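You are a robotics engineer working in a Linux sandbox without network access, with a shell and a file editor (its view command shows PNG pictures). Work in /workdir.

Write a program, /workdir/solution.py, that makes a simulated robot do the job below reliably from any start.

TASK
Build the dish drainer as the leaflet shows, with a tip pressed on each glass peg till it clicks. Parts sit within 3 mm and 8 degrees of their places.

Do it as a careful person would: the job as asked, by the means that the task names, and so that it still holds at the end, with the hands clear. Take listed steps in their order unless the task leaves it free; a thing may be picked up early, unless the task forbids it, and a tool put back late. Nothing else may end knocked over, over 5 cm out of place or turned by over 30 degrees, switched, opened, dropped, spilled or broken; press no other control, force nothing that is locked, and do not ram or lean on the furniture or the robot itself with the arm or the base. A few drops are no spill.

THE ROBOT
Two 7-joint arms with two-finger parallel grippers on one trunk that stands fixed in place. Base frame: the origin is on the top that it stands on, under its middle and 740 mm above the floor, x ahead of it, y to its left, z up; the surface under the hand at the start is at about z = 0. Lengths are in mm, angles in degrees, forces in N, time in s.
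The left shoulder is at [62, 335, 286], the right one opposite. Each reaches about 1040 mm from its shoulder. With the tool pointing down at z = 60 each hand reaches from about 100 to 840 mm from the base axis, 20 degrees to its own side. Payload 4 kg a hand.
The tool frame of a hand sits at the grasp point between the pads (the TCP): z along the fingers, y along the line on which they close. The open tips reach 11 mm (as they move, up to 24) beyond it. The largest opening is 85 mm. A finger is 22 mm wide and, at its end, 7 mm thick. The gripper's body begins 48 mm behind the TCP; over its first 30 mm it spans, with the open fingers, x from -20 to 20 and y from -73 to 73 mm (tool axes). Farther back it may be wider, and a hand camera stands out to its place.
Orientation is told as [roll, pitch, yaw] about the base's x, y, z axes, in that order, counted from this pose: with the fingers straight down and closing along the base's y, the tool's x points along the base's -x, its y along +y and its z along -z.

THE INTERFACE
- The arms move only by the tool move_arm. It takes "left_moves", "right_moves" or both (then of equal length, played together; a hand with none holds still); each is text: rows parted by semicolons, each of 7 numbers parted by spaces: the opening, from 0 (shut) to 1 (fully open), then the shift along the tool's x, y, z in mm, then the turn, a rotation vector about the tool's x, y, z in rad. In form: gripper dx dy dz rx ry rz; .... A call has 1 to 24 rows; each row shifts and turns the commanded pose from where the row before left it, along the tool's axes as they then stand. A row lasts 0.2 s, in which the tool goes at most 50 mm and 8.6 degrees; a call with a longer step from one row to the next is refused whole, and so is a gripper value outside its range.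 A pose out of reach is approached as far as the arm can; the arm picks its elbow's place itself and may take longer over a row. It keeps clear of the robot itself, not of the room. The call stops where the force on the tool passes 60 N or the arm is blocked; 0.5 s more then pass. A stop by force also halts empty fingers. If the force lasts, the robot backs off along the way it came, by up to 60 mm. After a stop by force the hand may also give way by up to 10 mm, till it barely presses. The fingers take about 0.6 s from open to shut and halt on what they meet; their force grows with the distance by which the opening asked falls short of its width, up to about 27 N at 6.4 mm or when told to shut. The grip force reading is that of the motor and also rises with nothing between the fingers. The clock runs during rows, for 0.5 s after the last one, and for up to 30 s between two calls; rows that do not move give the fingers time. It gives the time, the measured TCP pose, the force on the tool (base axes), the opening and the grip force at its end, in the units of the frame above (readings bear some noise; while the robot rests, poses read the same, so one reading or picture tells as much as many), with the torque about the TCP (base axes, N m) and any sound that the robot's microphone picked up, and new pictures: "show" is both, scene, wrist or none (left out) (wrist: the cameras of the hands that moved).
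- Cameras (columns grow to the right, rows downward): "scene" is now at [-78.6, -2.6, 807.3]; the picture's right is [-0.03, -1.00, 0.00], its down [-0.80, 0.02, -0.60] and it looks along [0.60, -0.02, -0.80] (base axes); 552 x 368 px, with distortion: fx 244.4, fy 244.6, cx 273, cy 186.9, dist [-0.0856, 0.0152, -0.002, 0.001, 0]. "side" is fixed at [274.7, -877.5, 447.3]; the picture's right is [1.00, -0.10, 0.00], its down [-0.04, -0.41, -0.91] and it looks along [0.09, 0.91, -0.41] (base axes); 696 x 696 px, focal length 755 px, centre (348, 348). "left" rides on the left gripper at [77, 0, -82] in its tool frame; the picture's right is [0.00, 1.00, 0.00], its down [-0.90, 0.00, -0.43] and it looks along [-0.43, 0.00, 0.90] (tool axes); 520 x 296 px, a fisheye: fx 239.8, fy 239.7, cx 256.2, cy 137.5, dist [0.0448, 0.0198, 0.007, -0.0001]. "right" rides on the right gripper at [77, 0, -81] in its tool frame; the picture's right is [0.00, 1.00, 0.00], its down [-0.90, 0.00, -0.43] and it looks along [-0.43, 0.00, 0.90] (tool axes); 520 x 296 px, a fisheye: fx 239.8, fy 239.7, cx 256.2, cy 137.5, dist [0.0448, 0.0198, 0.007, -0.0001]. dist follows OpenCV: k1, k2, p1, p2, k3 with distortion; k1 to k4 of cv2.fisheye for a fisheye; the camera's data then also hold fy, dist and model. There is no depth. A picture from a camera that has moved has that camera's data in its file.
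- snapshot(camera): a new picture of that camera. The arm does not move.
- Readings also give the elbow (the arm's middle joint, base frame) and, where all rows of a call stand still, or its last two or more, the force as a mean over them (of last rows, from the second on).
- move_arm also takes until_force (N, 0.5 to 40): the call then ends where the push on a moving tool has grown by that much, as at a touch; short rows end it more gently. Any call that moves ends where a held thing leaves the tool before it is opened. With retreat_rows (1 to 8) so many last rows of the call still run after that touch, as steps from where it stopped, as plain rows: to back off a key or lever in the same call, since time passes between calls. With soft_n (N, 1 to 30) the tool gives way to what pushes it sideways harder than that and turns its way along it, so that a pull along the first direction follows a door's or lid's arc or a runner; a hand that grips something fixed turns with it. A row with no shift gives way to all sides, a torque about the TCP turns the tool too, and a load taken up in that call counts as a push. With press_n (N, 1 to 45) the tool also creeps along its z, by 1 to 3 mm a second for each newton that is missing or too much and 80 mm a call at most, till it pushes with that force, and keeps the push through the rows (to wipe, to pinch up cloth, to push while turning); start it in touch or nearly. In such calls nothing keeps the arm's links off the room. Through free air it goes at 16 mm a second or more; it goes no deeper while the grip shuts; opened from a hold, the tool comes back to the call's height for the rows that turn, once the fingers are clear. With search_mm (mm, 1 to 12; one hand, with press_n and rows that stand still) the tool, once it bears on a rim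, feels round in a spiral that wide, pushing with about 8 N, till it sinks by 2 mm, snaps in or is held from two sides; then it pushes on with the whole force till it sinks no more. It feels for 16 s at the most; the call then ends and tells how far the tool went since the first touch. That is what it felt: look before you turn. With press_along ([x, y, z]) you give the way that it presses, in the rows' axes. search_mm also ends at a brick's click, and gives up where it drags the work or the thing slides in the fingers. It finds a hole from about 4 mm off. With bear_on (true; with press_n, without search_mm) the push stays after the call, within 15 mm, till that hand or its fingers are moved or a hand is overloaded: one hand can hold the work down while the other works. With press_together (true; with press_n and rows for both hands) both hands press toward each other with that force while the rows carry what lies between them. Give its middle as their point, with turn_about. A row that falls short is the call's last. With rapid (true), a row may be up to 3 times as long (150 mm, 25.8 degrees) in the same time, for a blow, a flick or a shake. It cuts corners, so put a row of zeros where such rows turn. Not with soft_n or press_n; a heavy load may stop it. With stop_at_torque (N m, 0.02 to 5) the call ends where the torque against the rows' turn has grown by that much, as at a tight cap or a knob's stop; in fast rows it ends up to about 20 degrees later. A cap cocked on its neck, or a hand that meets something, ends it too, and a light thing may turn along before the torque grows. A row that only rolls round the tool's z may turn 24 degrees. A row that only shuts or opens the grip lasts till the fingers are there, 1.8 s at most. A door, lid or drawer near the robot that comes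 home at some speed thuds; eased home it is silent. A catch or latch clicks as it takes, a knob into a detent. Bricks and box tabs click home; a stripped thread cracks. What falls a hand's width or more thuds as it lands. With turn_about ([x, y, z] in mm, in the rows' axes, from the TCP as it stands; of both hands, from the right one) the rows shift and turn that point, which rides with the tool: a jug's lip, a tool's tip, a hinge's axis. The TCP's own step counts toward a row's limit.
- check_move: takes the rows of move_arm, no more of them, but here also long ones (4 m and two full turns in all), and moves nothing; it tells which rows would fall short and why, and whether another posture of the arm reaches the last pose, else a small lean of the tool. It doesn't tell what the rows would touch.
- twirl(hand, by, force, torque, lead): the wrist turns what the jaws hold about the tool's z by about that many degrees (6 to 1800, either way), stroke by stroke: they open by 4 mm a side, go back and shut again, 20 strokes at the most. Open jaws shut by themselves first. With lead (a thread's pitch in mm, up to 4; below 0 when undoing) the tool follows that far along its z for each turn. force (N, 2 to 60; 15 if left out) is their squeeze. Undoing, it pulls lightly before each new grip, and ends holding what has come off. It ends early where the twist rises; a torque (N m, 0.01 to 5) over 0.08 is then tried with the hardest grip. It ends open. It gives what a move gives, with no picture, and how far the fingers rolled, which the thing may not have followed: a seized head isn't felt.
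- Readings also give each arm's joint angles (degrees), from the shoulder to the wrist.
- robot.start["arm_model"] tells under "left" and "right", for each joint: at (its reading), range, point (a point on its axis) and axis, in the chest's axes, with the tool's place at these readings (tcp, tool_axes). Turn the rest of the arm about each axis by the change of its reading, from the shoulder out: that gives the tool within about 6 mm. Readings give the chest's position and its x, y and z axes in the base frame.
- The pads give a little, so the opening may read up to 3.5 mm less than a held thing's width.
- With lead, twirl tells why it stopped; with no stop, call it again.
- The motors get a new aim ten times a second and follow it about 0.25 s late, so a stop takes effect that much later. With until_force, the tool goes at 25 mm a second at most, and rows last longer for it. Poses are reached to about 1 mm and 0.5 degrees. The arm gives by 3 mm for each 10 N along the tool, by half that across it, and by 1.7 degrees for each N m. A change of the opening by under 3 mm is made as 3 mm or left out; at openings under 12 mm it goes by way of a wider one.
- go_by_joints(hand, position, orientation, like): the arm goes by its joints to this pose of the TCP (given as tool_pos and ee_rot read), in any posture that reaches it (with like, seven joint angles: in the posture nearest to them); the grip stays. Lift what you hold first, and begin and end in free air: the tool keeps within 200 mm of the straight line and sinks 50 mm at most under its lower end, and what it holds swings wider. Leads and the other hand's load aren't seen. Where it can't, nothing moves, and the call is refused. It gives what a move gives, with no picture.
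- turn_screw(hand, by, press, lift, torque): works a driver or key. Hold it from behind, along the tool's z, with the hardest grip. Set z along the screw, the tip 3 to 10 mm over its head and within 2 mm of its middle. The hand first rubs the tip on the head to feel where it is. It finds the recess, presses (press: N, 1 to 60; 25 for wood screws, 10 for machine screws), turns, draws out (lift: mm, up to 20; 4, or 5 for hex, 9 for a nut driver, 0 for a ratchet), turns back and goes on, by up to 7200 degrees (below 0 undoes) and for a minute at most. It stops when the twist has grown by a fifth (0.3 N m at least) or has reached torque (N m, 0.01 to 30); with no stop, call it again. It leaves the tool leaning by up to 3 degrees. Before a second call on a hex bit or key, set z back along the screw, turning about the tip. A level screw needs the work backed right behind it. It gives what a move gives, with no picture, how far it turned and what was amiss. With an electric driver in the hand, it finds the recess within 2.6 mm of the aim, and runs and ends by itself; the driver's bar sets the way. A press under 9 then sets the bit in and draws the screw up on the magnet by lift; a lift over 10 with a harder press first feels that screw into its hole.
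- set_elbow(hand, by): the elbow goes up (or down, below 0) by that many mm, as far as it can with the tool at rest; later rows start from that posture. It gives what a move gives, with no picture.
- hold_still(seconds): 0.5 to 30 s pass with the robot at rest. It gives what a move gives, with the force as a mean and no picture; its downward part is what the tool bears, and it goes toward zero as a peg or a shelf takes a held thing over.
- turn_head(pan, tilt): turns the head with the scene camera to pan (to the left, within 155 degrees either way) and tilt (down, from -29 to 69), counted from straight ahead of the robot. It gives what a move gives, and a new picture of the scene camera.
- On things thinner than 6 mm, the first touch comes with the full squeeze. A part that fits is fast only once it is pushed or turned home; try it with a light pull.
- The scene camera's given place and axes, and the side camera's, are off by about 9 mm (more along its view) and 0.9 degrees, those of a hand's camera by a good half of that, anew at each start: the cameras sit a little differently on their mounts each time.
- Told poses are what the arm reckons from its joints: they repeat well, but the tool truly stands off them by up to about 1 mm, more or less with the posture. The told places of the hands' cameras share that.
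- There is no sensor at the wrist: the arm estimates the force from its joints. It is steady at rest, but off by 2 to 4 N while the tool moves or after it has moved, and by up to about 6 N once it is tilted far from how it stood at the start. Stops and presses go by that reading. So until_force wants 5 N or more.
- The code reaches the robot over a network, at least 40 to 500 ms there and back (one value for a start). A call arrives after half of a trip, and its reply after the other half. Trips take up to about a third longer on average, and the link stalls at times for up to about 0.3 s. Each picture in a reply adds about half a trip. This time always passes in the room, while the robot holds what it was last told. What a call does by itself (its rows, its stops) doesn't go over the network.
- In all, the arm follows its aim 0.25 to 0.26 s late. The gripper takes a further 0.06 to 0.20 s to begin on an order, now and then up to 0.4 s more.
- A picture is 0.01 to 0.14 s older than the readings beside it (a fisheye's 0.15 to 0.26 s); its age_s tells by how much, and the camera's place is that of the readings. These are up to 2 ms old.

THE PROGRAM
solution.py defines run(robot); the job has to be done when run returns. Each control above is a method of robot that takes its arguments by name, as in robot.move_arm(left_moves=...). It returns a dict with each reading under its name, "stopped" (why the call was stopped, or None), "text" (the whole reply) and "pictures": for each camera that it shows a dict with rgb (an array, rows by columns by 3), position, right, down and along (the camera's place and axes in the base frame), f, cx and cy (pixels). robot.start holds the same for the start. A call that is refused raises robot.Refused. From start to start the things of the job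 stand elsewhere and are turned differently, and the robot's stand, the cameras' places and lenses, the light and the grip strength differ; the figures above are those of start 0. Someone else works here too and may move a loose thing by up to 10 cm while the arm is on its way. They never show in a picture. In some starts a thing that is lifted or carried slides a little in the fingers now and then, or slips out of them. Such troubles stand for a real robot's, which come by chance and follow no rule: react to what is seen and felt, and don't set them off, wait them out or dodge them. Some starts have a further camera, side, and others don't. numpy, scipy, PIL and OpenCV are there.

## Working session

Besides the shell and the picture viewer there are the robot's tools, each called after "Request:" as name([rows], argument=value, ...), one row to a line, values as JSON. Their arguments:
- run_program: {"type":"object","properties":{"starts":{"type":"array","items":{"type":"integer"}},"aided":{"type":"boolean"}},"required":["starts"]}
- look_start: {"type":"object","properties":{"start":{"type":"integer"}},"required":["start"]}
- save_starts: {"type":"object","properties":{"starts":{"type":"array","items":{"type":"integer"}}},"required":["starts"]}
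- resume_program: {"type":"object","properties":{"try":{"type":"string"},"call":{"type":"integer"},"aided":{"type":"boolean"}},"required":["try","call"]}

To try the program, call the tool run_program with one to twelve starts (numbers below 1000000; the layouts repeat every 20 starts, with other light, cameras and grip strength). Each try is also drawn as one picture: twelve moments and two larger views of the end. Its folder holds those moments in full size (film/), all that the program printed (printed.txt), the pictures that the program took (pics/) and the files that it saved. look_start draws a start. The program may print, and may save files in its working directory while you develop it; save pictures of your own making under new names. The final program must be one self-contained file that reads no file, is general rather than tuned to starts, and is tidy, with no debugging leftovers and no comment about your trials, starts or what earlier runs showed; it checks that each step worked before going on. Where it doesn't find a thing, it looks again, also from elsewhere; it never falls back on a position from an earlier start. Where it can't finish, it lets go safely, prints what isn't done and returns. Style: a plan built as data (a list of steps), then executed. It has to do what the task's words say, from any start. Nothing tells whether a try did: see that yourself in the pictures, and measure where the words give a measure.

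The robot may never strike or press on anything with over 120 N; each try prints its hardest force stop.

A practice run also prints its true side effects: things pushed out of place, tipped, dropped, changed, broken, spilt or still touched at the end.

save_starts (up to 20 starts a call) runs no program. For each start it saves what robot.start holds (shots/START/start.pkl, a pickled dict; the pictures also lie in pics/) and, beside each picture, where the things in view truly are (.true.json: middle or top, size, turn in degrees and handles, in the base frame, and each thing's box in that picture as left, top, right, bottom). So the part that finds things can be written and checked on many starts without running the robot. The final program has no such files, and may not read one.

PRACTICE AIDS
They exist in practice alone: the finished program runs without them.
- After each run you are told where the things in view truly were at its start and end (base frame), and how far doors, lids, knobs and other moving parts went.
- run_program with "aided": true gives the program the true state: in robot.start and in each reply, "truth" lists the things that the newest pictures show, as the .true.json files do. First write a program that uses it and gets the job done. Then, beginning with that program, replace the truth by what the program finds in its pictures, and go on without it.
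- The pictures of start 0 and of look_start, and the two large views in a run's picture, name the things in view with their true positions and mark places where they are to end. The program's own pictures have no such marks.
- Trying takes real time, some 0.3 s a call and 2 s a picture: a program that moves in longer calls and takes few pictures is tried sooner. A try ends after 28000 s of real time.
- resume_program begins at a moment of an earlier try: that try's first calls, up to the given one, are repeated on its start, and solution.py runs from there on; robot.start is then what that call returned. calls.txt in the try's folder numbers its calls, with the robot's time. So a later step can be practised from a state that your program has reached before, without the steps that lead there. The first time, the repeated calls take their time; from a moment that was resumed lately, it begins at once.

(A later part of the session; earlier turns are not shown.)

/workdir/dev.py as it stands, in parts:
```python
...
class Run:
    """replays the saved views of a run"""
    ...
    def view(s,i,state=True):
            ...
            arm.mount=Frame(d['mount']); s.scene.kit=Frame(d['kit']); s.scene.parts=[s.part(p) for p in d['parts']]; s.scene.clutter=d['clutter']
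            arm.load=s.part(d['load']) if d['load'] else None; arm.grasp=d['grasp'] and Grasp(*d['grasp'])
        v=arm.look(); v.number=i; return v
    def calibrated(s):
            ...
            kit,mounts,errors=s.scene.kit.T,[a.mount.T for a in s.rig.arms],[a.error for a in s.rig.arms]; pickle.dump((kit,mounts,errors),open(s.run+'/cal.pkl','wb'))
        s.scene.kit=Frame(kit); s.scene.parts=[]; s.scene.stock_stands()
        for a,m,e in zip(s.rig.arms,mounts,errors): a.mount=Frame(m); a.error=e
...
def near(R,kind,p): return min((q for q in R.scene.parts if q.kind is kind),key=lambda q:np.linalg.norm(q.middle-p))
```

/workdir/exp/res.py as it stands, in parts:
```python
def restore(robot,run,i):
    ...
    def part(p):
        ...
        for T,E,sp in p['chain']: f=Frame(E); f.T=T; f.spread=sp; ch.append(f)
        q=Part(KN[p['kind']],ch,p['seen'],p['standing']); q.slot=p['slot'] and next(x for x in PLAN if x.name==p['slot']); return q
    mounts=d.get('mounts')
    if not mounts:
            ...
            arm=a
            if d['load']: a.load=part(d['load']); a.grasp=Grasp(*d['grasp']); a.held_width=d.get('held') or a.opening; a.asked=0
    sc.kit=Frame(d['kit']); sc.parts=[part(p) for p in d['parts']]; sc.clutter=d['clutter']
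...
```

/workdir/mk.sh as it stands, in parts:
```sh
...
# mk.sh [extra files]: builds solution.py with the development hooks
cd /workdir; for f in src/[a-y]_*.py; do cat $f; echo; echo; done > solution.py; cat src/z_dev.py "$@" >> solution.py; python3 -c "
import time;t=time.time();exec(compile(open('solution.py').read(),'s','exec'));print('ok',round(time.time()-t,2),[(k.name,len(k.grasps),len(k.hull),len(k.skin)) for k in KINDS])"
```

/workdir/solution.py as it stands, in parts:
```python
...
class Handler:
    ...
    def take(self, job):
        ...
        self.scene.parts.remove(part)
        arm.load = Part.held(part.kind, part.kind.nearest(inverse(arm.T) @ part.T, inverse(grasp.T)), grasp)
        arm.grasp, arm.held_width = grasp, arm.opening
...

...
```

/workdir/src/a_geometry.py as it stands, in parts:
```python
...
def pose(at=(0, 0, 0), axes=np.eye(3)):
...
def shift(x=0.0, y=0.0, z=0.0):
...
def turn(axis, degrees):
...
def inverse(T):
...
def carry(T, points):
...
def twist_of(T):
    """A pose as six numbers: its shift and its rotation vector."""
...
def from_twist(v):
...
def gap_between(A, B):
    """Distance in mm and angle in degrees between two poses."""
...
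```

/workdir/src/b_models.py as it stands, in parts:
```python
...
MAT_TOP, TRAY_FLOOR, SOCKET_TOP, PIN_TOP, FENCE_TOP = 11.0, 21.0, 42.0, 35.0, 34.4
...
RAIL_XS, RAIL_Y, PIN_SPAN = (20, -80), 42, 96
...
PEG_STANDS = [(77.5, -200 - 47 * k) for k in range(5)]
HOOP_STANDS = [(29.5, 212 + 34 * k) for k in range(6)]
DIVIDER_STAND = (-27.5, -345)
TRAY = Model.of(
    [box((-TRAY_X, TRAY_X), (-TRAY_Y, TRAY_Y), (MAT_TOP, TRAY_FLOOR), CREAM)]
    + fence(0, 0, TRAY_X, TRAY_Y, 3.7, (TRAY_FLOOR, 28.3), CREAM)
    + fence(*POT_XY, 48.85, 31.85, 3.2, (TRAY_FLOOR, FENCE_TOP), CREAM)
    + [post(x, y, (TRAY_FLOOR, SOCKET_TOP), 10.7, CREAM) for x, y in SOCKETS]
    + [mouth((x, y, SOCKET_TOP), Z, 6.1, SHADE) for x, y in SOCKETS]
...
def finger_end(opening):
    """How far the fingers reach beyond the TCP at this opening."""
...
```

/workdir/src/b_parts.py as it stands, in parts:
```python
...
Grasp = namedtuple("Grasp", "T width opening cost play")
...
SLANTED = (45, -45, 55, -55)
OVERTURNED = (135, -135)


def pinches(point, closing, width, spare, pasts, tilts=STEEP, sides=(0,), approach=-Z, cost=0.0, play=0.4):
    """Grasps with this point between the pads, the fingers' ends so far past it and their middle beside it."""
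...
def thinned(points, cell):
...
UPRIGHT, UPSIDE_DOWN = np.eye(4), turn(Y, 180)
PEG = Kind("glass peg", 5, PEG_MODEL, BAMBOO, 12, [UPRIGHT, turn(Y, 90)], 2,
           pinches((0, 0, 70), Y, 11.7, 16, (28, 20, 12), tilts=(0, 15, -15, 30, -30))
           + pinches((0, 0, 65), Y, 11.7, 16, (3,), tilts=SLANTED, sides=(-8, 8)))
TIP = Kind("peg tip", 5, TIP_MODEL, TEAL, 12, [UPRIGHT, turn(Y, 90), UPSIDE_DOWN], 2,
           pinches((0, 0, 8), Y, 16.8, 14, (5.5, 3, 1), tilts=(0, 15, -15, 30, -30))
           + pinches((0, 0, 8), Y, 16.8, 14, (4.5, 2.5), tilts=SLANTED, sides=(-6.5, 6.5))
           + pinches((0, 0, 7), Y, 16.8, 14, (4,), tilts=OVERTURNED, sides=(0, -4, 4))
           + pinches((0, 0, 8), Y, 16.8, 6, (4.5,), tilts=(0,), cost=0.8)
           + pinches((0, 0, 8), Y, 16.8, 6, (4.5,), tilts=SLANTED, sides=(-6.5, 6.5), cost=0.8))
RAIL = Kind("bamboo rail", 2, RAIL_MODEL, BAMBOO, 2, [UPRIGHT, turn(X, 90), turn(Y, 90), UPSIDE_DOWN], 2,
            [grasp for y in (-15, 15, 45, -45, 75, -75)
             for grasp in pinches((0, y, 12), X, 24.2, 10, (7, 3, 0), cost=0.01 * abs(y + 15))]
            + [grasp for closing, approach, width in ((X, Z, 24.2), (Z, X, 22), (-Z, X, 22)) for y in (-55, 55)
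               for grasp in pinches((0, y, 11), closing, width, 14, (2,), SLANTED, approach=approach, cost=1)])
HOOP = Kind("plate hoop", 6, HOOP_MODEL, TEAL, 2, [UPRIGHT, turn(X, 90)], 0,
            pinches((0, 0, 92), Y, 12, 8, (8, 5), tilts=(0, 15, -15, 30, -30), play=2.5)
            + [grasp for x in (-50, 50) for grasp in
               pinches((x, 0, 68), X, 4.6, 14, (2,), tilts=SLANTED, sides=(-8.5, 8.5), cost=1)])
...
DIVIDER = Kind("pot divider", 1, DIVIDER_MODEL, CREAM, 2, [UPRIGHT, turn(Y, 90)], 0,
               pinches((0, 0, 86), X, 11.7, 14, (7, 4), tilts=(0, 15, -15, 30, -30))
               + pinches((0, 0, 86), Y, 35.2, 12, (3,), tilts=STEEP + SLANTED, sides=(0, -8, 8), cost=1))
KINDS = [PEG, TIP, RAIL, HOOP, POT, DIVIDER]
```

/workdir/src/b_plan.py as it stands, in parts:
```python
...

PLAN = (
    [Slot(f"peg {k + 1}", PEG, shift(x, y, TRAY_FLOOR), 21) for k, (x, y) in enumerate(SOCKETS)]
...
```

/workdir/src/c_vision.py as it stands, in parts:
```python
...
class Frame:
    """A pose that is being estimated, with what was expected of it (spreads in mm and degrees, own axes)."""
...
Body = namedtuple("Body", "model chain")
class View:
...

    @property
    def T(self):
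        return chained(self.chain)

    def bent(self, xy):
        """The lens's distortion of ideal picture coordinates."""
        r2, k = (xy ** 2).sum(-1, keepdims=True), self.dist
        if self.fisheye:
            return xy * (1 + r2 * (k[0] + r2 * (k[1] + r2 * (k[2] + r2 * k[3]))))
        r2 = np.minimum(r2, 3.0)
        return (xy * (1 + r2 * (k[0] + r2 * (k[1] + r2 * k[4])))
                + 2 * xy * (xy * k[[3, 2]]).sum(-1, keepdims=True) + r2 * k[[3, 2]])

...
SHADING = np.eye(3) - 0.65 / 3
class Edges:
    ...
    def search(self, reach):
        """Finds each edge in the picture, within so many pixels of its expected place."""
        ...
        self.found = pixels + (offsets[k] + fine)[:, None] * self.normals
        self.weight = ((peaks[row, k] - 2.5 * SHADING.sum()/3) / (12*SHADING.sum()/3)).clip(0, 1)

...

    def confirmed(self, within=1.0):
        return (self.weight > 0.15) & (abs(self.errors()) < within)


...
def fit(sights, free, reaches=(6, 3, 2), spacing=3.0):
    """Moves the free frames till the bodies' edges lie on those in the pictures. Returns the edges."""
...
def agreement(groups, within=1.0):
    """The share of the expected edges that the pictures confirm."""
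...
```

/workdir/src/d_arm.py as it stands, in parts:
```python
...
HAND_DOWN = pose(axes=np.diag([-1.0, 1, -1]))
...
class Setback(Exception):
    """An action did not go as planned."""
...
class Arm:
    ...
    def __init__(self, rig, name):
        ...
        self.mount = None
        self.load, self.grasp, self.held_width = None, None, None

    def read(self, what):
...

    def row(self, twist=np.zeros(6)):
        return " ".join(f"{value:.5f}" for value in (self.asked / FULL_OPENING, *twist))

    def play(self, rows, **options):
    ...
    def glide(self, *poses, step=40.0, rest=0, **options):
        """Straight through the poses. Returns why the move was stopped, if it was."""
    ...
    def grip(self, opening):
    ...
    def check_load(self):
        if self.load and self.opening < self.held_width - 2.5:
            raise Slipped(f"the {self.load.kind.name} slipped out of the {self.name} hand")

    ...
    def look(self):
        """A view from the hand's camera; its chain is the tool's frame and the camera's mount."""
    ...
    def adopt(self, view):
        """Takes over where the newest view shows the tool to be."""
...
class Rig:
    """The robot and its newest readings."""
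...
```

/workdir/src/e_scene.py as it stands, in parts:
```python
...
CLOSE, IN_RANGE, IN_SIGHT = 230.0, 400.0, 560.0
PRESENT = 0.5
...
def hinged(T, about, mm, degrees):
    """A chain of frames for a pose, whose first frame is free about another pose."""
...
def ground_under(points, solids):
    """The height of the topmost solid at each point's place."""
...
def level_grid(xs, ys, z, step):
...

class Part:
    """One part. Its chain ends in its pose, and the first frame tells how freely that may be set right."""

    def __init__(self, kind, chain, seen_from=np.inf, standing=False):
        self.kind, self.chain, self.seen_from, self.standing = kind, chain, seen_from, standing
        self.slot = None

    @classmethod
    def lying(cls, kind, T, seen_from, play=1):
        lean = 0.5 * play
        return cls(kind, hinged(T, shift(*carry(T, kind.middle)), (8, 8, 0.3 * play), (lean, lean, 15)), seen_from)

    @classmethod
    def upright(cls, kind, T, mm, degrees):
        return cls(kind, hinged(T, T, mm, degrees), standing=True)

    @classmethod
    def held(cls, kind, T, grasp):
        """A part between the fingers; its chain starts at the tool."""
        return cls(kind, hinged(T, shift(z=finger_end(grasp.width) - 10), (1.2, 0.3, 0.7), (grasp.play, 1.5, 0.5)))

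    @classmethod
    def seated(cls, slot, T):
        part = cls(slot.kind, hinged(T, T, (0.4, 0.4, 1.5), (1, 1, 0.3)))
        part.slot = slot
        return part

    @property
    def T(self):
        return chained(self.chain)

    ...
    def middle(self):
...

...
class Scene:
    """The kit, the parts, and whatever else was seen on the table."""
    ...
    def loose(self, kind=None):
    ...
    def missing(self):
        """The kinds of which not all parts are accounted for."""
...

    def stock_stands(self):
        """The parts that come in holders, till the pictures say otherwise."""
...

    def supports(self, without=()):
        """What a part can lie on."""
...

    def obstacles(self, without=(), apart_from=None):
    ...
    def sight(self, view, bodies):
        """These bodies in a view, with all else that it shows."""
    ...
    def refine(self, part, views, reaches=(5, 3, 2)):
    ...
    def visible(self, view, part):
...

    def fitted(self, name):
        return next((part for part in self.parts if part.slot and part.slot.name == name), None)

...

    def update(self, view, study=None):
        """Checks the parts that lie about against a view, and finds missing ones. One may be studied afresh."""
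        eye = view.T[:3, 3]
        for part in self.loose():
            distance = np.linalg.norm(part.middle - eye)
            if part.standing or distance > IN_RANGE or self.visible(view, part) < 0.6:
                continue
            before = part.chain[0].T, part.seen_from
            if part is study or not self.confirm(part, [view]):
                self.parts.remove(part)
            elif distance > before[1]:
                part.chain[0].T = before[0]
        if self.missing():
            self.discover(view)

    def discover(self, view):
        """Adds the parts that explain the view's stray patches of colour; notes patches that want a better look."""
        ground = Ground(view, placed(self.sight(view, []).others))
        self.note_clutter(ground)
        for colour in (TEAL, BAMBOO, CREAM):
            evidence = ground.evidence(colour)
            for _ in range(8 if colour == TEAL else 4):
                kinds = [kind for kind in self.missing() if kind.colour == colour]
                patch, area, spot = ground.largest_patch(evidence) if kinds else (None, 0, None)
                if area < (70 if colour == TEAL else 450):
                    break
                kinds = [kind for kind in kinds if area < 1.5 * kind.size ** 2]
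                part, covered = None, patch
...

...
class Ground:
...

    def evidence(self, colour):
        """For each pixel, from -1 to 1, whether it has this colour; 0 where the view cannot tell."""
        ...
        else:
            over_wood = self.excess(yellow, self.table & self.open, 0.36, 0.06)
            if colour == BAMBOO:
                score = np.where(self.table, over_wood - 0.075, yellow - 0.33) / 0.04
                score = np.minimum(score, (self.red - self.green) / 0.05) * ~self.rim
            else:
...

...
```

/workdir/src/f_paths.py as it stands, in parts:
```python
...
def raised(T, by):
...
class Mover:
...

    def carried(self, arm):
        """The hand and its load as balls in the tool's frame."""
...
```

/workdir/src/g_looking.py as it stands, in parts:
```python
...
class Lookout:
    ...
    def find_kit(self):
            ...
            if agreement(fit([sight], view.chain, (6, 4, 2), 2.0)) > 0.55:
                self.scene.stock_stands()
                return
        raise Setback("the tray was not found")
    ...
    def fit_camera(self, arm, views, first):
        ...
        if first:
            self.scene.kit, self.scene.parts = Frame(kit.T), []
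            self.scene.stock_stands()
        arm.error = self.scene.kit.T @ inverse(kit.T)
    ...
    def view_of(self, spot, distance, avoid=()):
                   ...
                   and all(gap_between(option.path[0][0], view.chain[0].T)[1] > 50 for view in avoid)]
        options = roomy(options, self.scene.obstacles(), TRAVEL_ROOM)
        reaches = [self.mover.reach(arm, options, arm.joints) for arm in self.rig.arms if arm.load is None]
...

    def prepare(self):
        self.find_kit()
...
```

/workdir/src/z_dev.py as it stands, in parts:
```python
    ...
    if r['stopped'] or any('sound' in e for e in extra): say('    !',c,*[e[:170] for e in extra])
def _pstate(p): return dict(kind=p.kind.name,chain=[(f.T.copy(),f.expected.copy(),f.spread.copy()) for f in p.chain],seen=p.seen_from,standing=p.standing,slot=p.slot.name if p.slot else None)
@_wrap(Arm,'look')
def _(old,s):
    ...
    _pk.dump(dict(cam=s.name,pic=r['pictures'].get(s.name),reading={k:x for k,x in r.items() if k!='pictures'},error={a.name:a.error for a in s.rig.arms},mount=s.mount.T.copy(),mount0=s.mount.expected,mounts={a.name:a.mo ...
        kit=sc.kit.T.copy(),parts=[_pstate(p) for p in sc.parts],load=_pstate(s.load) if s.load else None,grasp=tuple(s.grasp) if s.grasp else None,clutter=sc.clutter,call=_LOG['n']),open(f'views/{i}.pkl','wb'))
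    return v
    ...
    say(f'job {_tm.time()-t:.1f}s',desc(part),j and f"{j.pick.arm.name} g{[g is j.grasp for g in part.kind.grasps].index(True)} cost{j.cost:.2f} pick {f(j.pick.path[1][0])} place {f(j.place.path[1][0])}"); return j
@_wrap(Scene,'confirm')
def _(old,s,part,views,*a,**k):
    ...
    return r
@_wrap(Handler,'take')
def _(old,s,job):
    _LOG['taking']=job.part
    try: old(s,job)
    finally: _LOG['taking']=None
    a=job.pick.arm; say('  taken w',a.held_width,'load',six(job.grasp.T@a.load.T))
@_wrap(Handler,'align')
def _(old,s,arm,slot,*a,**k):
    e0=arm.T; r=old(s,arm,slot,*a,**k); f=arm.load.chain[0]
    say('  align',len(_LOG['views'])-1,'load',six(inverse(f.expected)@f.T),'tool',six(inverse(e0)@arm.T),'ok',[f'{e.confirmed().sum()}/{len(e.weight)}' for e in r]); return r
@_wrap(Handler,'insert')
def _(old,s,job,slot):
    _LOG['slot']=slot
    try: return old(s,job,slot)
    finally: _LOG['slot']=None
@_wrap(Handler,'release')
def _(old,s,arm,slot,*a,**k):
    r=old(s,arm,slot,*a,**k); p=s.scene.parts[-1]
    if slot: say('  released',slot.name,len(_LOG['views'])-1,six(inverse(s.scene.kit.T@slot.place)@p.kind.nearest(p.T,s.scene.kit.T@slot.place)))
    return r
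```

```bash
cd /workdir && cp -r src bak/src_b && python3 - <<'EOF'
def sub(f,a,b,n=1):
    s=open(f).read(); assert a in s,(f,a); open(f,'w').write(s.replace(a,b,n))
def between(f,a,b,new):
    s=open(f).read(); i=s.index(a); j=s.index(b,i) if b else len(s); open(f,'w').write(s[:i]+new+s[j:])
f='src/c_vision.py'
sub(f,"((peaks[row, k] - 2.5 * SHADING.sum()/3) / (12*SHADING.sum()/3))","((peaks[row, k] - 1) / 4)")
f='src/b_parts.py'
sub(f,"[UPRIGHT, turn(Y, 90), UPSIDE_DOWN], 2,\n           pinches((0, 0, 8)","[UPRIGHT, turn(Y, 90), UPSIDE_DOWN], 3,\n           pinches((0, 0, 8)")
sub(f,"""           + pinches((0, 0, 7), Y, 16.8, 14, (4,), tilts=OVERTURNED, sides=(0, -4, 4))
""","""           + pinches((0, 0, 7), Y, 16.8, 14, (4,), tilts=OVERTURNED, sides=(0, -4, 4))
           + pinches((0, 0, 8), Y, 16.8, 14, (4,), tilts=CROSSWISE + (180, 160, -160))
""")
sub(f,"OVERTURNED = (135, -135)\n","CROSSWISE = (90, -90, 70, -70, 110, -110)\nOVERTURNED = (135, -135)\n")
sub(f,"""sides=(-8, 8)))
TIP""","""sides=(-8, 8))
           + pinches((0, 0, 50), Y, 11.7, 16, (3,), tilts=CROSSWISE[:2]))
TIP""")
f='src/b_plan.py'
sub(f,"PLAN = (","""STANDS = {PEG: PEG_STANDS, HOOP: HOOP_STANDS, DIVIDER: [DIVIDER_STAND]}
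PLAN = (""")
f='src/e_scene.py'
between(f,"class Part:","    @property\n    def T",'''class Part:
    """One part. Its chain ends in its pose, and the first frame tells how freely that may be set right."""

    def __init__(self, kind, chain, seen_from=0.0, standing=False, slot=None):
        self.kind, self.chain, self.seen_from, self.standing, self.slot = kind, chain, seen_from, standing, slot
        self.home = False

    @classmethod
    def lying(cls, kind, T, seen_from=np.inf, play=1):
        lean = 0.5 * play
        return cls(kind, hinged(T, shift(*carry(T, kind.middle)), (8, 8, 0.3 * play), (lean, lean, 15)), seen_from)

    @classmethod
    def in_stand(cls, kind, T):
        degrees = {PEG: (1, 1, 0.1), HOOP: (2.5, 0.3, 0.5), DIVIDER: (0.4, 2, 1.5)}[kind]
        return cls(kind, hinged(T, T, (1.5, 1.5, 0.3), degrees), standing=True)

    @classmethod
    def in_slot(cls, slot, T, play=0.2):
        degrees = {PEG: 1, TIP: 1, HOOP: (2.5, 0.3, 0.3), DIVIDER: (0.5, 1.5, 1)}.get(slot.kind, 0.3)
        return cls(slot.kind, hinged(T, T, (0.5, 0.5, play), degrees), standing=True, slot=slot)

    @classmethod
    def held(cls, kind, T, grasp, play=1):
        """A part between the fingers; its chain starts at the tool."""
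        pinch = shift(z=finger_end(grasp.width) - 10)
        return cls(kind, hinged(T, pinch, (1.2 * play, 0.3, 0.7 * play), (grasp.play, 1.5 * play, 0.5)))

''')
between(f,"    def stock_stands","    def supports",'''    def stocked(self, kinds=KINDS):
        """The parts that come in stands, as they are when none has been taken."""
        return [Part.in_stand(kind, self.kit.T @ shift(*xy, MAT_TOP)) for kind in kinds for xy in STANDS.get(kind, ())]

    def niches(self, kind):
        """A part of this kind for each vacant stand or slot that it may have dropped into."""
        parts = self.stocked([kind]) + [Part.in_slot(slot, self.goal(slot), 3) for slot in PLAN
                                        if slot.kind is kind and all(map(self.fitted, slot.hosts))]
        return [part for part in parts if self.nearest(kind, part.middle, 15) is None]

    def nearest(self, kind, spot, within):
        return min((part for part in self.parts if part.kind is kind and np.linalg.norm(part.middle - spot) < within),
                   key=lambda part: np.linalg.norm(part.middle - spot), default=None)

''')
between(f,"    def confirm","    def fitted",'''    def confirm(self, part, view, least=PRESENT):
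        """Fits a part to the view if that shows it where it is thought to be."""
        before = part.chain[0].T
        if agreement(self.refine(part, [view]), 1.2) > least:
            return True
        part.chain[0].T = before
        return False

''')
between(f,"    def update(self","    def discover",'''    def update(self, view, study=None):
        """Checks the parts that lie about against a view, and finds missing ones. Near ones are studied afresh."""
        restudied = []
        for part in self.loose():
            distance, before = np.linalg.norm(part.middle - view.T[:3, 3]), part.chain[0].T
            if part is not study and (part.standing or distance > IN_RANGE or self.visible(view, part) < 0.75):
                continue
            if not self.confirm(part, view):
                self.parts.remove(part)
            elif part is study and not part.standing or distance < CLOSE < part.seen_from:
                self.parts.remove(part)
                restudied.append(part)
                part.seen_from = distance
            elif distance > part.seen_from > 0:
                part.chain[0].T = before
        for kind in self.missing():
            for part in self.niches(kind):
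                if (kind in self.missing() and np.linalg.norm(part.middle - view.T[:3, 3]) < IN_RANGE
                        and self.visible(view, part) > 0.45 and self.confirm(part, view, 0.65)):
                    self.parts.append(part)
        if self.missing():
            self.discover(view)
        for part in restudied:
            if part.kind in self.missing() and self.nearest(part.kind, part.middle, 14) is None:
                self.parts.append(part)

''')
sub(f,"""                score = np.where(self.table, over_wood - 0.075, yellow - 0.33) / 0.04
""","""                score = np.where(self.table, np.maximum(over_wood - 0.075, self.drilled()), yellow - 0.33) / 0.04
""")
sub(f,"    def evidence(self, colour):",'''    def drilled(self):
        """Above zero round small dark holes on the table, by which a rail shows where its colour does not."""
        ring = cv2.circle(np.zeros((13, 13), np.uint8), (6, 6), 6, 1)
        holes = (cv2.erode(self.green, ring) - self.green > 0.45) & self.table & self.open
        if not holes.any():
            return -1.0
        radius = int(9 * self.view.focal[0] / np.median(self.distance[holes]))
        disc = cv2.getStructuringElement(cv2.MORPH_ELLIPSE, (2 * radius + 1,) * 2)
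        return np.where(cv2.erode(cv2.dilate(np.uint8(holes), disc, iterations=3), disc, iterations=2), 0.03, -1.0)

    def evidence(self, colour):''')
sub(f,"self.table & self.open, 0.36","self.table & self.open, 0.36")
f='src/g_looking.py'
sub(f,"                self.scene.stock_stands()\n                return","                self.scene.parts = self.scene.stocked()\n                return")
sub(f,"""            self.scene.kit, self.scene.parts = Frame(kit.T), []
            self.scene.stock_stands()""","""            self.scene.kit = Frame(kit.T)
            self.scene.parts = self.scene.stocked()""")
sub(f,"    def prepare(self):",'''    def inspect(self, part):
        """A close look at a part, to be sure how it lies."""
        view = self.view_of(part.middle, 190)
        if view:
            self.scene.update(view, part)
        for seen in self.scene.loose(part.kind):
            if np.linalg.norm(seen.middle - part.middle) < 15:
                seen.seen_from = min(seen.seen_from, CLOSE)

    def prepare(self):''')
f='src/d_arm.py'
sub(f,"    def row(self",'''    @property
    def push(self):
        """The upward force on the tool."""
        return self.read("contact_force")[2]

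    @property
    def clicked(self):
        heard = self.rig.reading["text"].partition("heard:")[2].partition("\\n")[0]
        return "snap" in heard or "click" in heard

    def row(self''')
sub(f,"        self.load, self.grasp, self.held_width = None, None, None\n","        self.load, self.job, self.held_width = None, None, None\n")
sub(f,'''        if self.load and self.opening < self.held_width - 2.5:
''','''        left = "left the tool" in (self.rig.reading.get("stopped") or "")
        if self.load and (left or self.opening < self.held_width - 2.5):
''')
sub('dev.py',"s.scene.parts=[]; s.scene.stock_stands()","s.scene.parts=s.scene.stocked()")
sub('dev.py',"arm.grasp=d['grasp'] and Grasp(*d['grasp'])","arm.job=d['grasp'] and Job(None,Grasp(*d['grasp']),None,None,0); arm.held_width=d.get('held') or arm.opening")
sub('exp/res.py',"a.grasp=Grasp(*d['grasp'])","a.job=Job(None,Grasp(*d['grasp']),None,None,0)")
sub('exp/res.py',"; return q\n","; q.home=p.get('home',True); return q\n")
sub('dev.py',"if x.name==p['slot']); return q","if x.name==p['slot']); q.home=p.get('home',True); return q")
f='src/h_choosing.py'
open(f,'a').write('''
    def putting(self, arm, goals, depth):
        """The cheapest way to bring what an arm already holds to one of the goals, or None."""
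        puts = puttings(arm.load.kind, goals, depth, inverse(arm.load.T), arm.job.grasp)
        return self.mover.reach(arm, roomy(puts, self.scene.obstacles()), arm.joints)

    def free_places(self, part, rest):
        """A few poses on the tray or the mat where a part has room to lie this way."""
        kit, solids, places = self.scene.kit.T, self.scene.obstacles(without=[part]), []
        spots = level_grid((-150, 70), (-378, 380), 0, 30).reshape(-1, 3)
        outline = thinned(carry(rest, part.kind.hull) * (1, 1, 0), 4)
        outline = np.vstack([outline + (x, y, 0) for x in (-14, -7, 0, 7, 14) for y in (-14, -7, 0, 7, 14)])
        outline, height = thinned(outline, 2.5), -carry(rest, part.kind.hull)[:, 2].min()
        for spot in sorted(spots, key=lambda spot: np.linalg.norm(spot - (-30, RAIL_Y, 0))):
            for yaw in (0, 90):
                T = kit @ shift(*spot) @ turn(Z, yaw)
                ground = ground_under(carry(T, outline), solids)
                if np.ptp(ground) < 1.5 and ground.max() < TRAY_FLOOR + 2 and np.linalg.norm(T[:2, 3] - part.middle[:2]) > 25:
                    T[2, 3] = ground.mean() + height
                    places += [T @ rest, T @ turn(Z, 180) @ rest]
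            if len(places) >= 8:
                break
        return places[::4] if part.kind.round and abs(rest[2, 2]) > 0.9 else places

    def staging(self, part):
        """A way to set a part down where, or as, it is easier to take; or None."""
        jobs = (self.job(part, self.free_places(part, rest), 0) for rest in part.kind.handy)
        return next(filter(None, jobs), None)
''')
EOF
cat > src/i_handling.py <<'EOF'
# ---------------------------------------------------------------- taking, fitting and releasing

SEATED = 2.5
SLIDES = [(0, 0), (5, 0), (10, 0), (0, 10), (0, -10), (0, 22), (0, -22)]


class Handler:
    def __init__(self, rig, scene, mover):
        self.rig, self.scene, self.mover = rig, scene, mover

    def take(self, job):
        """Picks a part up, if a last look shows it as it was. Returns the job as it then stands."""
        arm, kind, grasp, planned = job.pick.arm, job.part.kind, job.grasp, job.part.T
        self.mover.set_fingers(arm, grasp.opening)
        self.mover.go(job.pick)
        self.scene.update(arm.look(), job.part)
        part = self.scene.nearest(kind, carry(planned, kind.middle), 6)
        if part is None or part.slot or gap_between(kind.nearest(part.T, planned), planned)[1] > 12:
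            raise Setback(f"the {kind.name} is not as it was last seen")
        found = kind.nearest(part.T, planned)
        T = found @ inverse(planned) @ job.pick.path[1][0]
        stopped = arm.glide(backed(T, 10), until_force=9) or arm.glide(T, step=4, until_force=9)
        if not stopped:
            arm.grip(0)
        if stopped or not -4.5 < arm.opening - grasp.width < 2:
            arm.grip(grasp.opening)
            arm.glide(backed(T, STANDOFF), step=10)
            part.seen_from = np.inf
            raise Setback(f"the fingers missed the {kind.name}")
        self.scene.parts.remove(part)
        in_hand = twist_of(inverse(arm.T) @ found @ inverse(job.pick.path[1][0]) @ planned @ inverse(planned) @ job.pick.path[1][0] @ inverse(inverse(T) @ found))
        arm.load = Part.held(kind, from_twist(twist_of(inverse(arm.T) @ T) * (1, 0, 1, 0, 1, 0)) @ inverse(grasp.T), grasp)
        arm.job, arm.held_width = job._replace(part=part), arm.opening
        self.mover.expect(arm, arm.glide(raised(arm.T, LIFT), step=10))

    def poised(self, arm, goal, height):
        """The tool's pose that holds its load so high over a goal."""
        return arm.load.kind.nearest(goal, arm.T @ arm.load.T) @ shift(z=height) @ inverse(arm.load.T)

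    def height(self, arm, goal):
        return carry(inverse(goal) @ arm.T, arm.load.T[:3, 3])[2]

    def align(self, arm, hosts=()):
        """Sets right, by one picture, where the tool, its load and the parts that are to take the load are."""
        view, load = arm.look(), arm.load
        arm.check_load()
        fixed = [Body(TRAY, [self.scene.kit])] + [host.body for host in hosts]
        fit([self.scene.sight(view, fixed)], [view.chain[0]] + [host.chain[0] for host in hosts], (6, 3, 2), 2.0)
        arm.adopt(view)

        def try_out(part, reaches):
            view.robot[-1] = Body(part.kind.model, view.chain[:1] + part.chain)
            hits = fit([self.scene.sight(view, view.robot[-1:])], part.chain[:1], reaches, 2.0)[0].confirmed(1.2)
            return hits.sum() / max(len(hits), 12), part

        before = load.T
        best = try_out(load, (6, 3, 2))
        if best[0] < 0.55:
            pinch, down = shift(z=finger_end(arm.opening) - 10), arm.T[2, :3] * (-1, 0, -1)
            slid = [shift(*mm * down) @ pinch @ turn(Y, degrees) @ inverse(pinch) @ before for mm, degrees in SLIDES]
            other = max((try_out(Part.held(load.kind, T, arm.job.grasp, 5), (10, 6, 3, 2)) for T in slid),
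                        key=lambda tried: tried[0])
            best = other if other[0] > best[0] + 0.1 else best
        arm.load = best[1]
        return best[0]

    def insert(self, place, slot):
        """Fits the part in hand into its slot and lets go."""
        arm, hosts = place.arm, [self.scene.fitted(name) for name in slot.hosts]
        self.mover.go(place)
        for _ in range(3):
            for gap in (8, 5):
                self.align(arm, hosts)
                self.lower(arm, self.scene.goal(slot), slot.depth + gap, 3)
            goal = self.scene.goal(slot)
            self.lower(arm, goal, slot.depth + 2.5, 1.5)
            if self.enter(arm, goal, slot):
                clicked = slot.clicks and self.press(arm, self.poised(arm, goal, 0), 22)
                if slot.clicks or self.sink(arm, goal, hosts):
                    return self.leave(arm, slot, clicked)
            self.mover.expect(arm, arm.glide(raised(arm.T, slot.depth + HOVER - self.height(arm, goal)), step=8))
        raise Setback(f"the {slot.kind.name} does not go in")

    def lower(self, arm, goal, height, step, force=8):
        """Lowers the load toward a height over its goal till it bears. Returns the height that it gets to."""
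        arm.glide(self.poised(arm, goal, height), step=step, until_force=force)
        arm.check_load()
        return self.height(arm, goal)

    def enter(self, arm, goal, slot):
        """Starts the load into its slot, feeling round for it if it lands on a rim."""
        if slot.clicks:
            return self.lower(arm, goal, slot.depth - 5, 1, 7) < slot.depth + 1.5
        if self.lower(arm, goal, slot.depth - 5, 1, 7) > slot.depth - 2.5:
            arm.play([arm.row()] * 2, press_n=9, search_mm=3, press_along=(-goal[:3, 2] @ arm.T[:3, :3]).tolist())
            arm.check_load()
            self.ease(arm, 9)
        return self.height(arm, goal) < slot.depth - 2.5

    def sink(self, arm, goal, hosts):
        """Lowers a load that has entered its slot on to its seat."""
        for force in (9, 14):
            while self.height(arm, goal) > 20 and self.lower(arm, goal, self.height(arm, goal) - 16, 4, force) < 99:
                if self.rig.reading["stopped"]:
                    break
            if self.lower(arm, goal, 3, 4, force) < 4.5:
                self.lower(arm, goal, -8, 1, force)
            if self.height(arm, goal) > SEATED - 1:
                self.align(arm, hosts)
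            if self.height(arm, goal) < SEATED:
                return True
        return False

    def press(self, arm, seat, limit):
        """Pushes the tool down toward a pose till a click, in stages aimed anew, since the arm gives sideways."""
        clicked = False
        for _ in range(14):
            arm.glide(pose([*seat[:2, 3], arm.T[2, 3] - 3], seat[:3, :3]), step=1)
            arm.check_load()
            clicked = arm.clicked
            if clicked or arm.push > limit or arm.T[2, 3] < seat[2, 3] - 2:
                break
        self.ease(arm, arm.push)
        return clicked or arm.clicked

    def ease(self, arm, force):
        """Takes most of a push off again."""
        if force > 5:
            arm.glide(raised(arm.T, 0.5 * force), step=2)

    def let_go(self, arm):
        arm.load = None
        arm.grip(arm.job.grasp.opening)
        self.mover.expect(arm, arm.glide(backed(arm.T, RETREAT), step=15))

    def leave(self, arm, slot, clicked):
        """Lets go of a part in its slot and looks whether it sits there."""
        height = max(self.height(arm, self.scene.goal(slot)), 0)
        part = Part.in_slot(slot, self.scene.goal(slot) @ shift(z=0 if clicked else height), 3)
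        self.scene.parts.append(part)
        self.let_go(arm)
        self.verify(part, arm.look(), clicked)

    def verify(self, part, view, pressed):
        """Marks a part as home if the view shows it seated; one that is not there at all is given up."""
        slot = part.slot
        fit([self.scene.sight(view, [Body(TRAY, [self.scene.kit])])], view.chain[:1], (5, 3, 2))
        if not self.scene.confirm(part, view):
            self.scene.parts.remove(part)
            self.scene.update(view)
            raise Setback(f"the {slot.kind.name} is not seen in its place")
        goal = self.scene.goal(slot)
        off = twist_of(inverse(goal) @ slot.kind.nearest(part.T, goal))
        if off[2] < SEATED and np.degrees(np.hypot(*off[3:5])) < 6 and (pressed or not slot.clicks):
            part.chain, part.home = Part.in_slot(slot, goal).chain, True
            self.scene.confirm(part, view)
        elif not slot.clicks:
            part.slot = None
            raise Setback(f"the {slot.kind.name} is not seated")

    def press_home(self, part):
        """Presses a tip that sits on its peg home with the shut fingers' ends."""
        top = carry(self.scene.goal(part.slot), (0, 0, part.kind.hull[:, 2].max() + finger_end(0)))
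        poses = [pose(top, (turn(Z, yaw) @ HAND_DOWN)[:3, :3]) for yaw in range(0, 360, 30)]
        options = roomy([Option([(raised(T, 35), 0), (T, 0)], 0) for T in poses], self.scene.obstacles(without=[part]), -1)
        reach = self.mover.best_reach(options)
        if reach is None:
            raise Setback(f"no hand gets at {part.slot.name}")
        arm = reach.arm
        self.mover.set_fingers(arm, 0)
        self.mover.go(reach)
        view, host = arm.look(), self.scene.fitted(part.slot.hosts[0])
        fit([self.scene.sight(view, [Body(TRAY, [self.scene.kit]), host.body])], [view.chain[0], host.chain[0]])
        arm.adopt(view)
        top = carry(self.scene.goal(part.slot), (0, 0, part.kind.hull[:, 2].max() + finger_end(0)))
        seat = pose(top, reach.path[1][0][:3, :3])
        arm.glide(raised(seat, 12), raised(seat, 0), step=(5, 1.5), until_force=6)
        clicked = self.press(arm, seat, 30)
        down = abs(arm.T[2, 3] - seat[2, 3]) < SEATED
        self.mover.expect(arm, arm.glide(raised(seat, RETREAT), step=15))
        part.chain = Part.in_slot(part.slot, self.scene.goal(part.slot), 3).chain
        self.verify(part, arm.look(), clicked or down)

    def set_down(self, place):
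        """Sets the part in hand down at the end of a path and lets go."""
        arm, kind = place.arm, arm_kind(place.arm)
        goal = place.path[1][0] @ arm.load.T
        self.mover.go(place)
        self.align(arm)
        T = goal @ inverse(arm.load.T)
        arm.glide(raised(T, 4), raised(T, -6), step=(4, 1), until_force=6)
        arm.check_load()
        self.scene.parts.append(Part.lying(kind, goal))
        self.let_go(arm)
EOF
cat > src/j_job.py <<'EOF'
# ---------------------------------------------------------------- carrying out the plan


class Builder:
    def __init__(self, robot):
        self.rig = Rig(robot)
        self.scene = Scene(self.rig)
        self.mover = Mover(self.rig, self.scene)
        self.lookout, self.chooser, self.handler = (
            helper(self.rig, self.scene, self.mover) for helper in (Lookout, Chooser, Handler))
        self.lost_near = None

    def done(self, slot):
        part = self.scene.fitted(slot.name)
        return part is not None and part.home

    def undone(self):
        return [slot for slot in PLAN if not self.done(slot)]

    def carry_out(self, slot):
        """Works on one step till it is done or has failed too often."""
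        setbacks = 0
        for _ in range(24):
            if self.done(slot) or setbacks > 6 or not all(map(self.scene.fitted, slot.hosts)):
                return
            try:
                self.clear_hands()
                if not self.advance(slot):
                    return
            except Setback as setback:
                setbacks += 1
                print(f"{slot.name}: {setback}")

    def advance(self, slot):
        """Does the next thing that a step needs. False if there is nothing left to try."""
        if self.scene.fitted(slot.name):
            self.handler.press_home(self.scene.fitted(slot.name))
            return True
        goal = self.scene.goal(slot)
        if self.scene.missing() and (self.lost_near is not None or not self.scene.loose(slot.kind)):
            near, self.lost_near = goal[:3, 3] if self.lost_near is None else self.lost_near, None
            self.lookout.search(near)
            return bool(self.scene.loose(slot.kind) or self.scene.fitted(slot.name))
        parts = sorted(self.scene.loose(slot.kind), key=lambda part: np.linalg.norm(part.middle - goal[:3, 3]))
        for part in parts:
            if part.seen_from > CLOSE:
                self.lost_near = part.middle
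                self.lookout.inspect(part)
                return True
            job = self.chooser.job(part, [goal], slot.depth)
            if job:
                self.lost_near = part.middle
                self.handler.take(job)
                self.lost_near = goal[:3, 3]
                self.handler.insert(job.place, slot)
                return True
        job = next(filter(None, map(self.chooser.staging, parts)), None)
        if job:
            self.lost_near = job.part.middle
            self.handler.take(job)
            self.handler.set_down(job.place)
        return job is not None

    def clear_hands(self):
        """Puts back what a hand still holds after a setback, or notes where it was lost."""
        for arm in self.rig.arms:
            if arm.load and arm.opening < arm.held_width - 2.5:
                self.lost_near, arm.load = arm.T[:3, 3] * (1, 1, 0.2), None
            elif arm.load:
                place = self.chooser.putting(arm, [arm.job.part.T], 20)
                if place:
                    self.handler.set_down(place)
                else:
                    arm.glide(raised(arm.T, -400), until_force=8)
                    self.lost_near = arm.T[:3, 3]
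                    self.handler.let_go(arm)

    def finish(self):
        """Empties the hands and takes them clear."""
        for action in [self.clear_hands] * 2 + [lambda arm=arm: self.mover.park(arm) for arm in self.rig.arms]:
            try:
                action()
            except Setback as setback:
                print(setback)


def run(robot):
    builder = Builder(robot)
    try:
        builder.lookout.prepare()
        for _ in range(2):
            for slot in builder.undone():
                builder.carry_out(slot)
    except Setback as setback:
        print(setback)
    builder.finish()
    undone = [slot.name for slot in builder.undone()]
    print("Not done: " + ", ".join(undone) if undone else "The dish drainer is built.")
EOF
python3 - <<'EOF'
def sub(f,a,b,n=1):
    s=open(f).read(); assert a in s,(f,a); open(f,'w').write(s.replace(a,b,n))
def between(f,a,b,new):
    s=open(f).read(); i=s.index(a); j=s.index(b,i) if b else len(s); open(f,'w').write(s[:i]+new+s[j:])
f='src/i_handling.py'
between(f,"        in_hand = twist_of","        arm.load = Part.held","")
sub(f,"arm, kind = place.arm, arm_kind(place.arm)","arm, kind = place.arm, place.arm.load.kind")
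sub(f,"if it shows it as it was. Returns the job as it then stands.","x") if 0 else None
sub(f," Returns the job as it then stands.","")
sub(f,"""            while self.height(arm, goal) > 20 and self.lower(arm, goal, self.height(arm, goal) - 16, 4, force) < 99:
                if self.rig.reading["stopped"]:
                    break
            if self.lower(arm, goal, 3, 4, force) < 4.5:
                self.lower(arm, goal, -8, 1, force)
""","""            stops = np.arange(3, self.height(arm, goal) - 3, 24)[::-1]
            if all(self.lower(arm, goal, height, 4, force) < height + 2 for height in stops):
                self.lower(arm, goal, -8, 1, force)
""")
f='src/f_paths.py'
sub(f,"    def carried(self, arm):",'''    def reaches(self, options):
        """The way of each empty hand to follow one of the options, the cheapest first."""
        found = [self.reach(arm, options, arm.joints) for arm in self.rig.arms if arm.load is None]
        return sorted(filter(None, found), key=lambda reach: reach.cost + self.changeover(reach.arm))

    def carried(self, arm):''')
sub('src/i_handling.py',"""        reach = self.mover.best_reach(options)
""","""        reach = next(iter(self.mover.reaches(options)), None)
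""")
f='src/g_looking.py'
between(f,"        options = roomy(options, self.scene.obstacles(), TRAVEL_ROOM)","            try:","        for reach in self.mover.reaches(roomy(options, self.scene.obstacles(), TRAVEL_ROOM)):\n")
f='src/z_dev.py'
sub(f,"grasp=tuple(s.grasp) if s.grasp else None","grasp=tuple(s.job.grasp) if s.job else None")
sub(f,"slot=p.slot.name if p.slot else None)","slot=p.slot.name if p.slot else None,home=p.home)")
between(f,"@_wrap(Scene,'confirm')",None,'''@_wrap(Handler,'take')
def _(old,s,job):
    old(s,job); a=job.pick.arm; say('  taken w',a.held_width,'load',six(job.grasp.T@a.load.T).round(1))
@_wrap(Handler,'align')
def _(old,s,arm,*a,**k):
    e0=arm.T; l0=arm.load.T; r=old(s,arm,*a,**k)
    say('  align',len(_LOG['views'])-1,'load',six(arm.load.T@inverse(l0)).round(1),'tool',six(inverse(e0)@arm.T)[:3].round(1),f'ok {r:.2f}'); return r
@_wrap(Handler,'insert')
def _(old,s,job,slot):
    _LOG['slot']=slot
    try: return old(s,job,slot)
    finally: _LOG['slot']=None
@_wrap(Handler,'press_home')
def _(old,s,part): say('  PRESS_HOME'); return old(s,part)
@_wrap(Handler,'set_down')
def _(old,s,place): say('  SET_DOWN',place.path[1][0][:3,3].round()); return old(s,place)
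@_wrap(Handler,'verify')
def _(old,s,part,view,*a,**k):
    sl=part.slot; G=s.scene.goal(sl); q=Part.in_slot(sl,part.T,3); q.chain[0].expected=part.chain[0].expected
    o=s.scene.confirm; res=[]
    def spy(p,v,*b):
        if p is part and not res: T=p.chain[0].T; res.append(f'{agreement(s.scene.refine(p,[v]),1.2):.2f} {six(inverse(G)@p.kind.nearest(p.T,G)).round(1)}'); p.chain[0].T=T
        return o(p,v,*b)
    s.scene.confirm=spy
    try: old(s,part,view,*a,**k)
    finally: del s.scene.confirm; say('  verify',sl.name,view.number,'home',part.home,*res)
@_wrap(Builder,'carry_out')
def _(old,s,slot): say('=====',slot.name); return old(s,slot)
_print=print
def print(*a,**k):
    if 'file' in k: return _print(*a,**k)
    say('PRINT',*a); _print(*a,**k)
''')
EOF
./mk.sh; export OMP_NUM_THREADS=1 OPENBLAS_NUM_THREADS=1; cat > t9.py <<'EOF'
exec(open('dev.py').read())
cv2.setNumThreads(1)
R=Run('008_start21'); v=R.view(62); q=near(R,RAIL,(156,157,17)); R.scene.parts.remove(q); R.scene.update(v); print([desc(p) for p in R.scene.loose(RAIL)],R.scene.hints)
v=R.view(38); R.scene.update(v,near(R,TIP,(194,-90,10))); print([desc(p) for p in R.scene.loose(TIP)])
q=near(R,TIP,(194,-90,10)); ch=Chooser(R.rig,R.scene,R.mover); t=time.time(); j=ch.staging(q); print(time.time()-t,j and (j.pick.arm.name,six(j.pick.path[1][0]),six(j.place.path[1][0]),j.cost))
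g=j.place.path[1][0]@inverse(j.grasp.T); R.scene.parts.remove(q); q=Part.lying(TIP,g); R.scene.parts.append(q); print(desc(q)); t=time.time(); j=ch.job(q,[R.scene.goal(PLAN[8])],9); print(time.time()-t,j and (j.pick.arm.name,six(j.pick.path[1][0]),six(j.place.path[1][0]),j.cost))
EOF
python3 t9.py
```

```text
['rail[156.6, 157.2, 17.9] tilt3 yaw31 d207'] []
['tip[171.1, -250.1, 10.5] tilt0 yaw-0 d293', 'tip[142.9, -194.0, 10.4] tilt0 yaw0 d293', 'tip[169.1, -368.1, 10.7] tilt0 yaw0 d332', 'tip[191.4, -91.0, 8.6] tilt90 yaw-171 d205']
3.2370073795318604 ('right', array([193.45, -90.65,  28.47, 179.48,  13.45,  -0.28]), array([328.69,   2.24,  49.59, 179.91,   0.  ,   0.11]), np.float64(2.104193780232746))
tip[326.7, 2.2, 29.7] tilt90 yaw-180 dinf
1.7519118785858154 ('right', array([319.56,   2.23,  47.98,  -0.04, 134.93,  -0.1 ]), array([ 473.1 , -119.47,  125.56,  -69.28, -120.36,  -28.81]), np.float64(2.6293206248322236))Traceback (most recent call last):
  File "<string>", line 2, in <module>
    import time;t=time.time();exec(compile(open('solution.py').read(),'s','exec'));print('ok',round(time.time()-t,2),[(k.name,len(k.grasps),len(k.hull),len(k.skin)) for k in KINDS])
                                                                                   ~~~~~^^^^^^^^^^^^^^^^^^^^^^^^^^^^^^^^^^^^^^^^^^^^^^^^^^^^^^^^^^^^^^^^^^^^^^^^^^^^^^^^^^^^^^^^^^^^^
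  File "s", line 2017, in print
  File "s", line 1940, in say
AttributeError: 'NoneType' object has no attribute 'reading'
```

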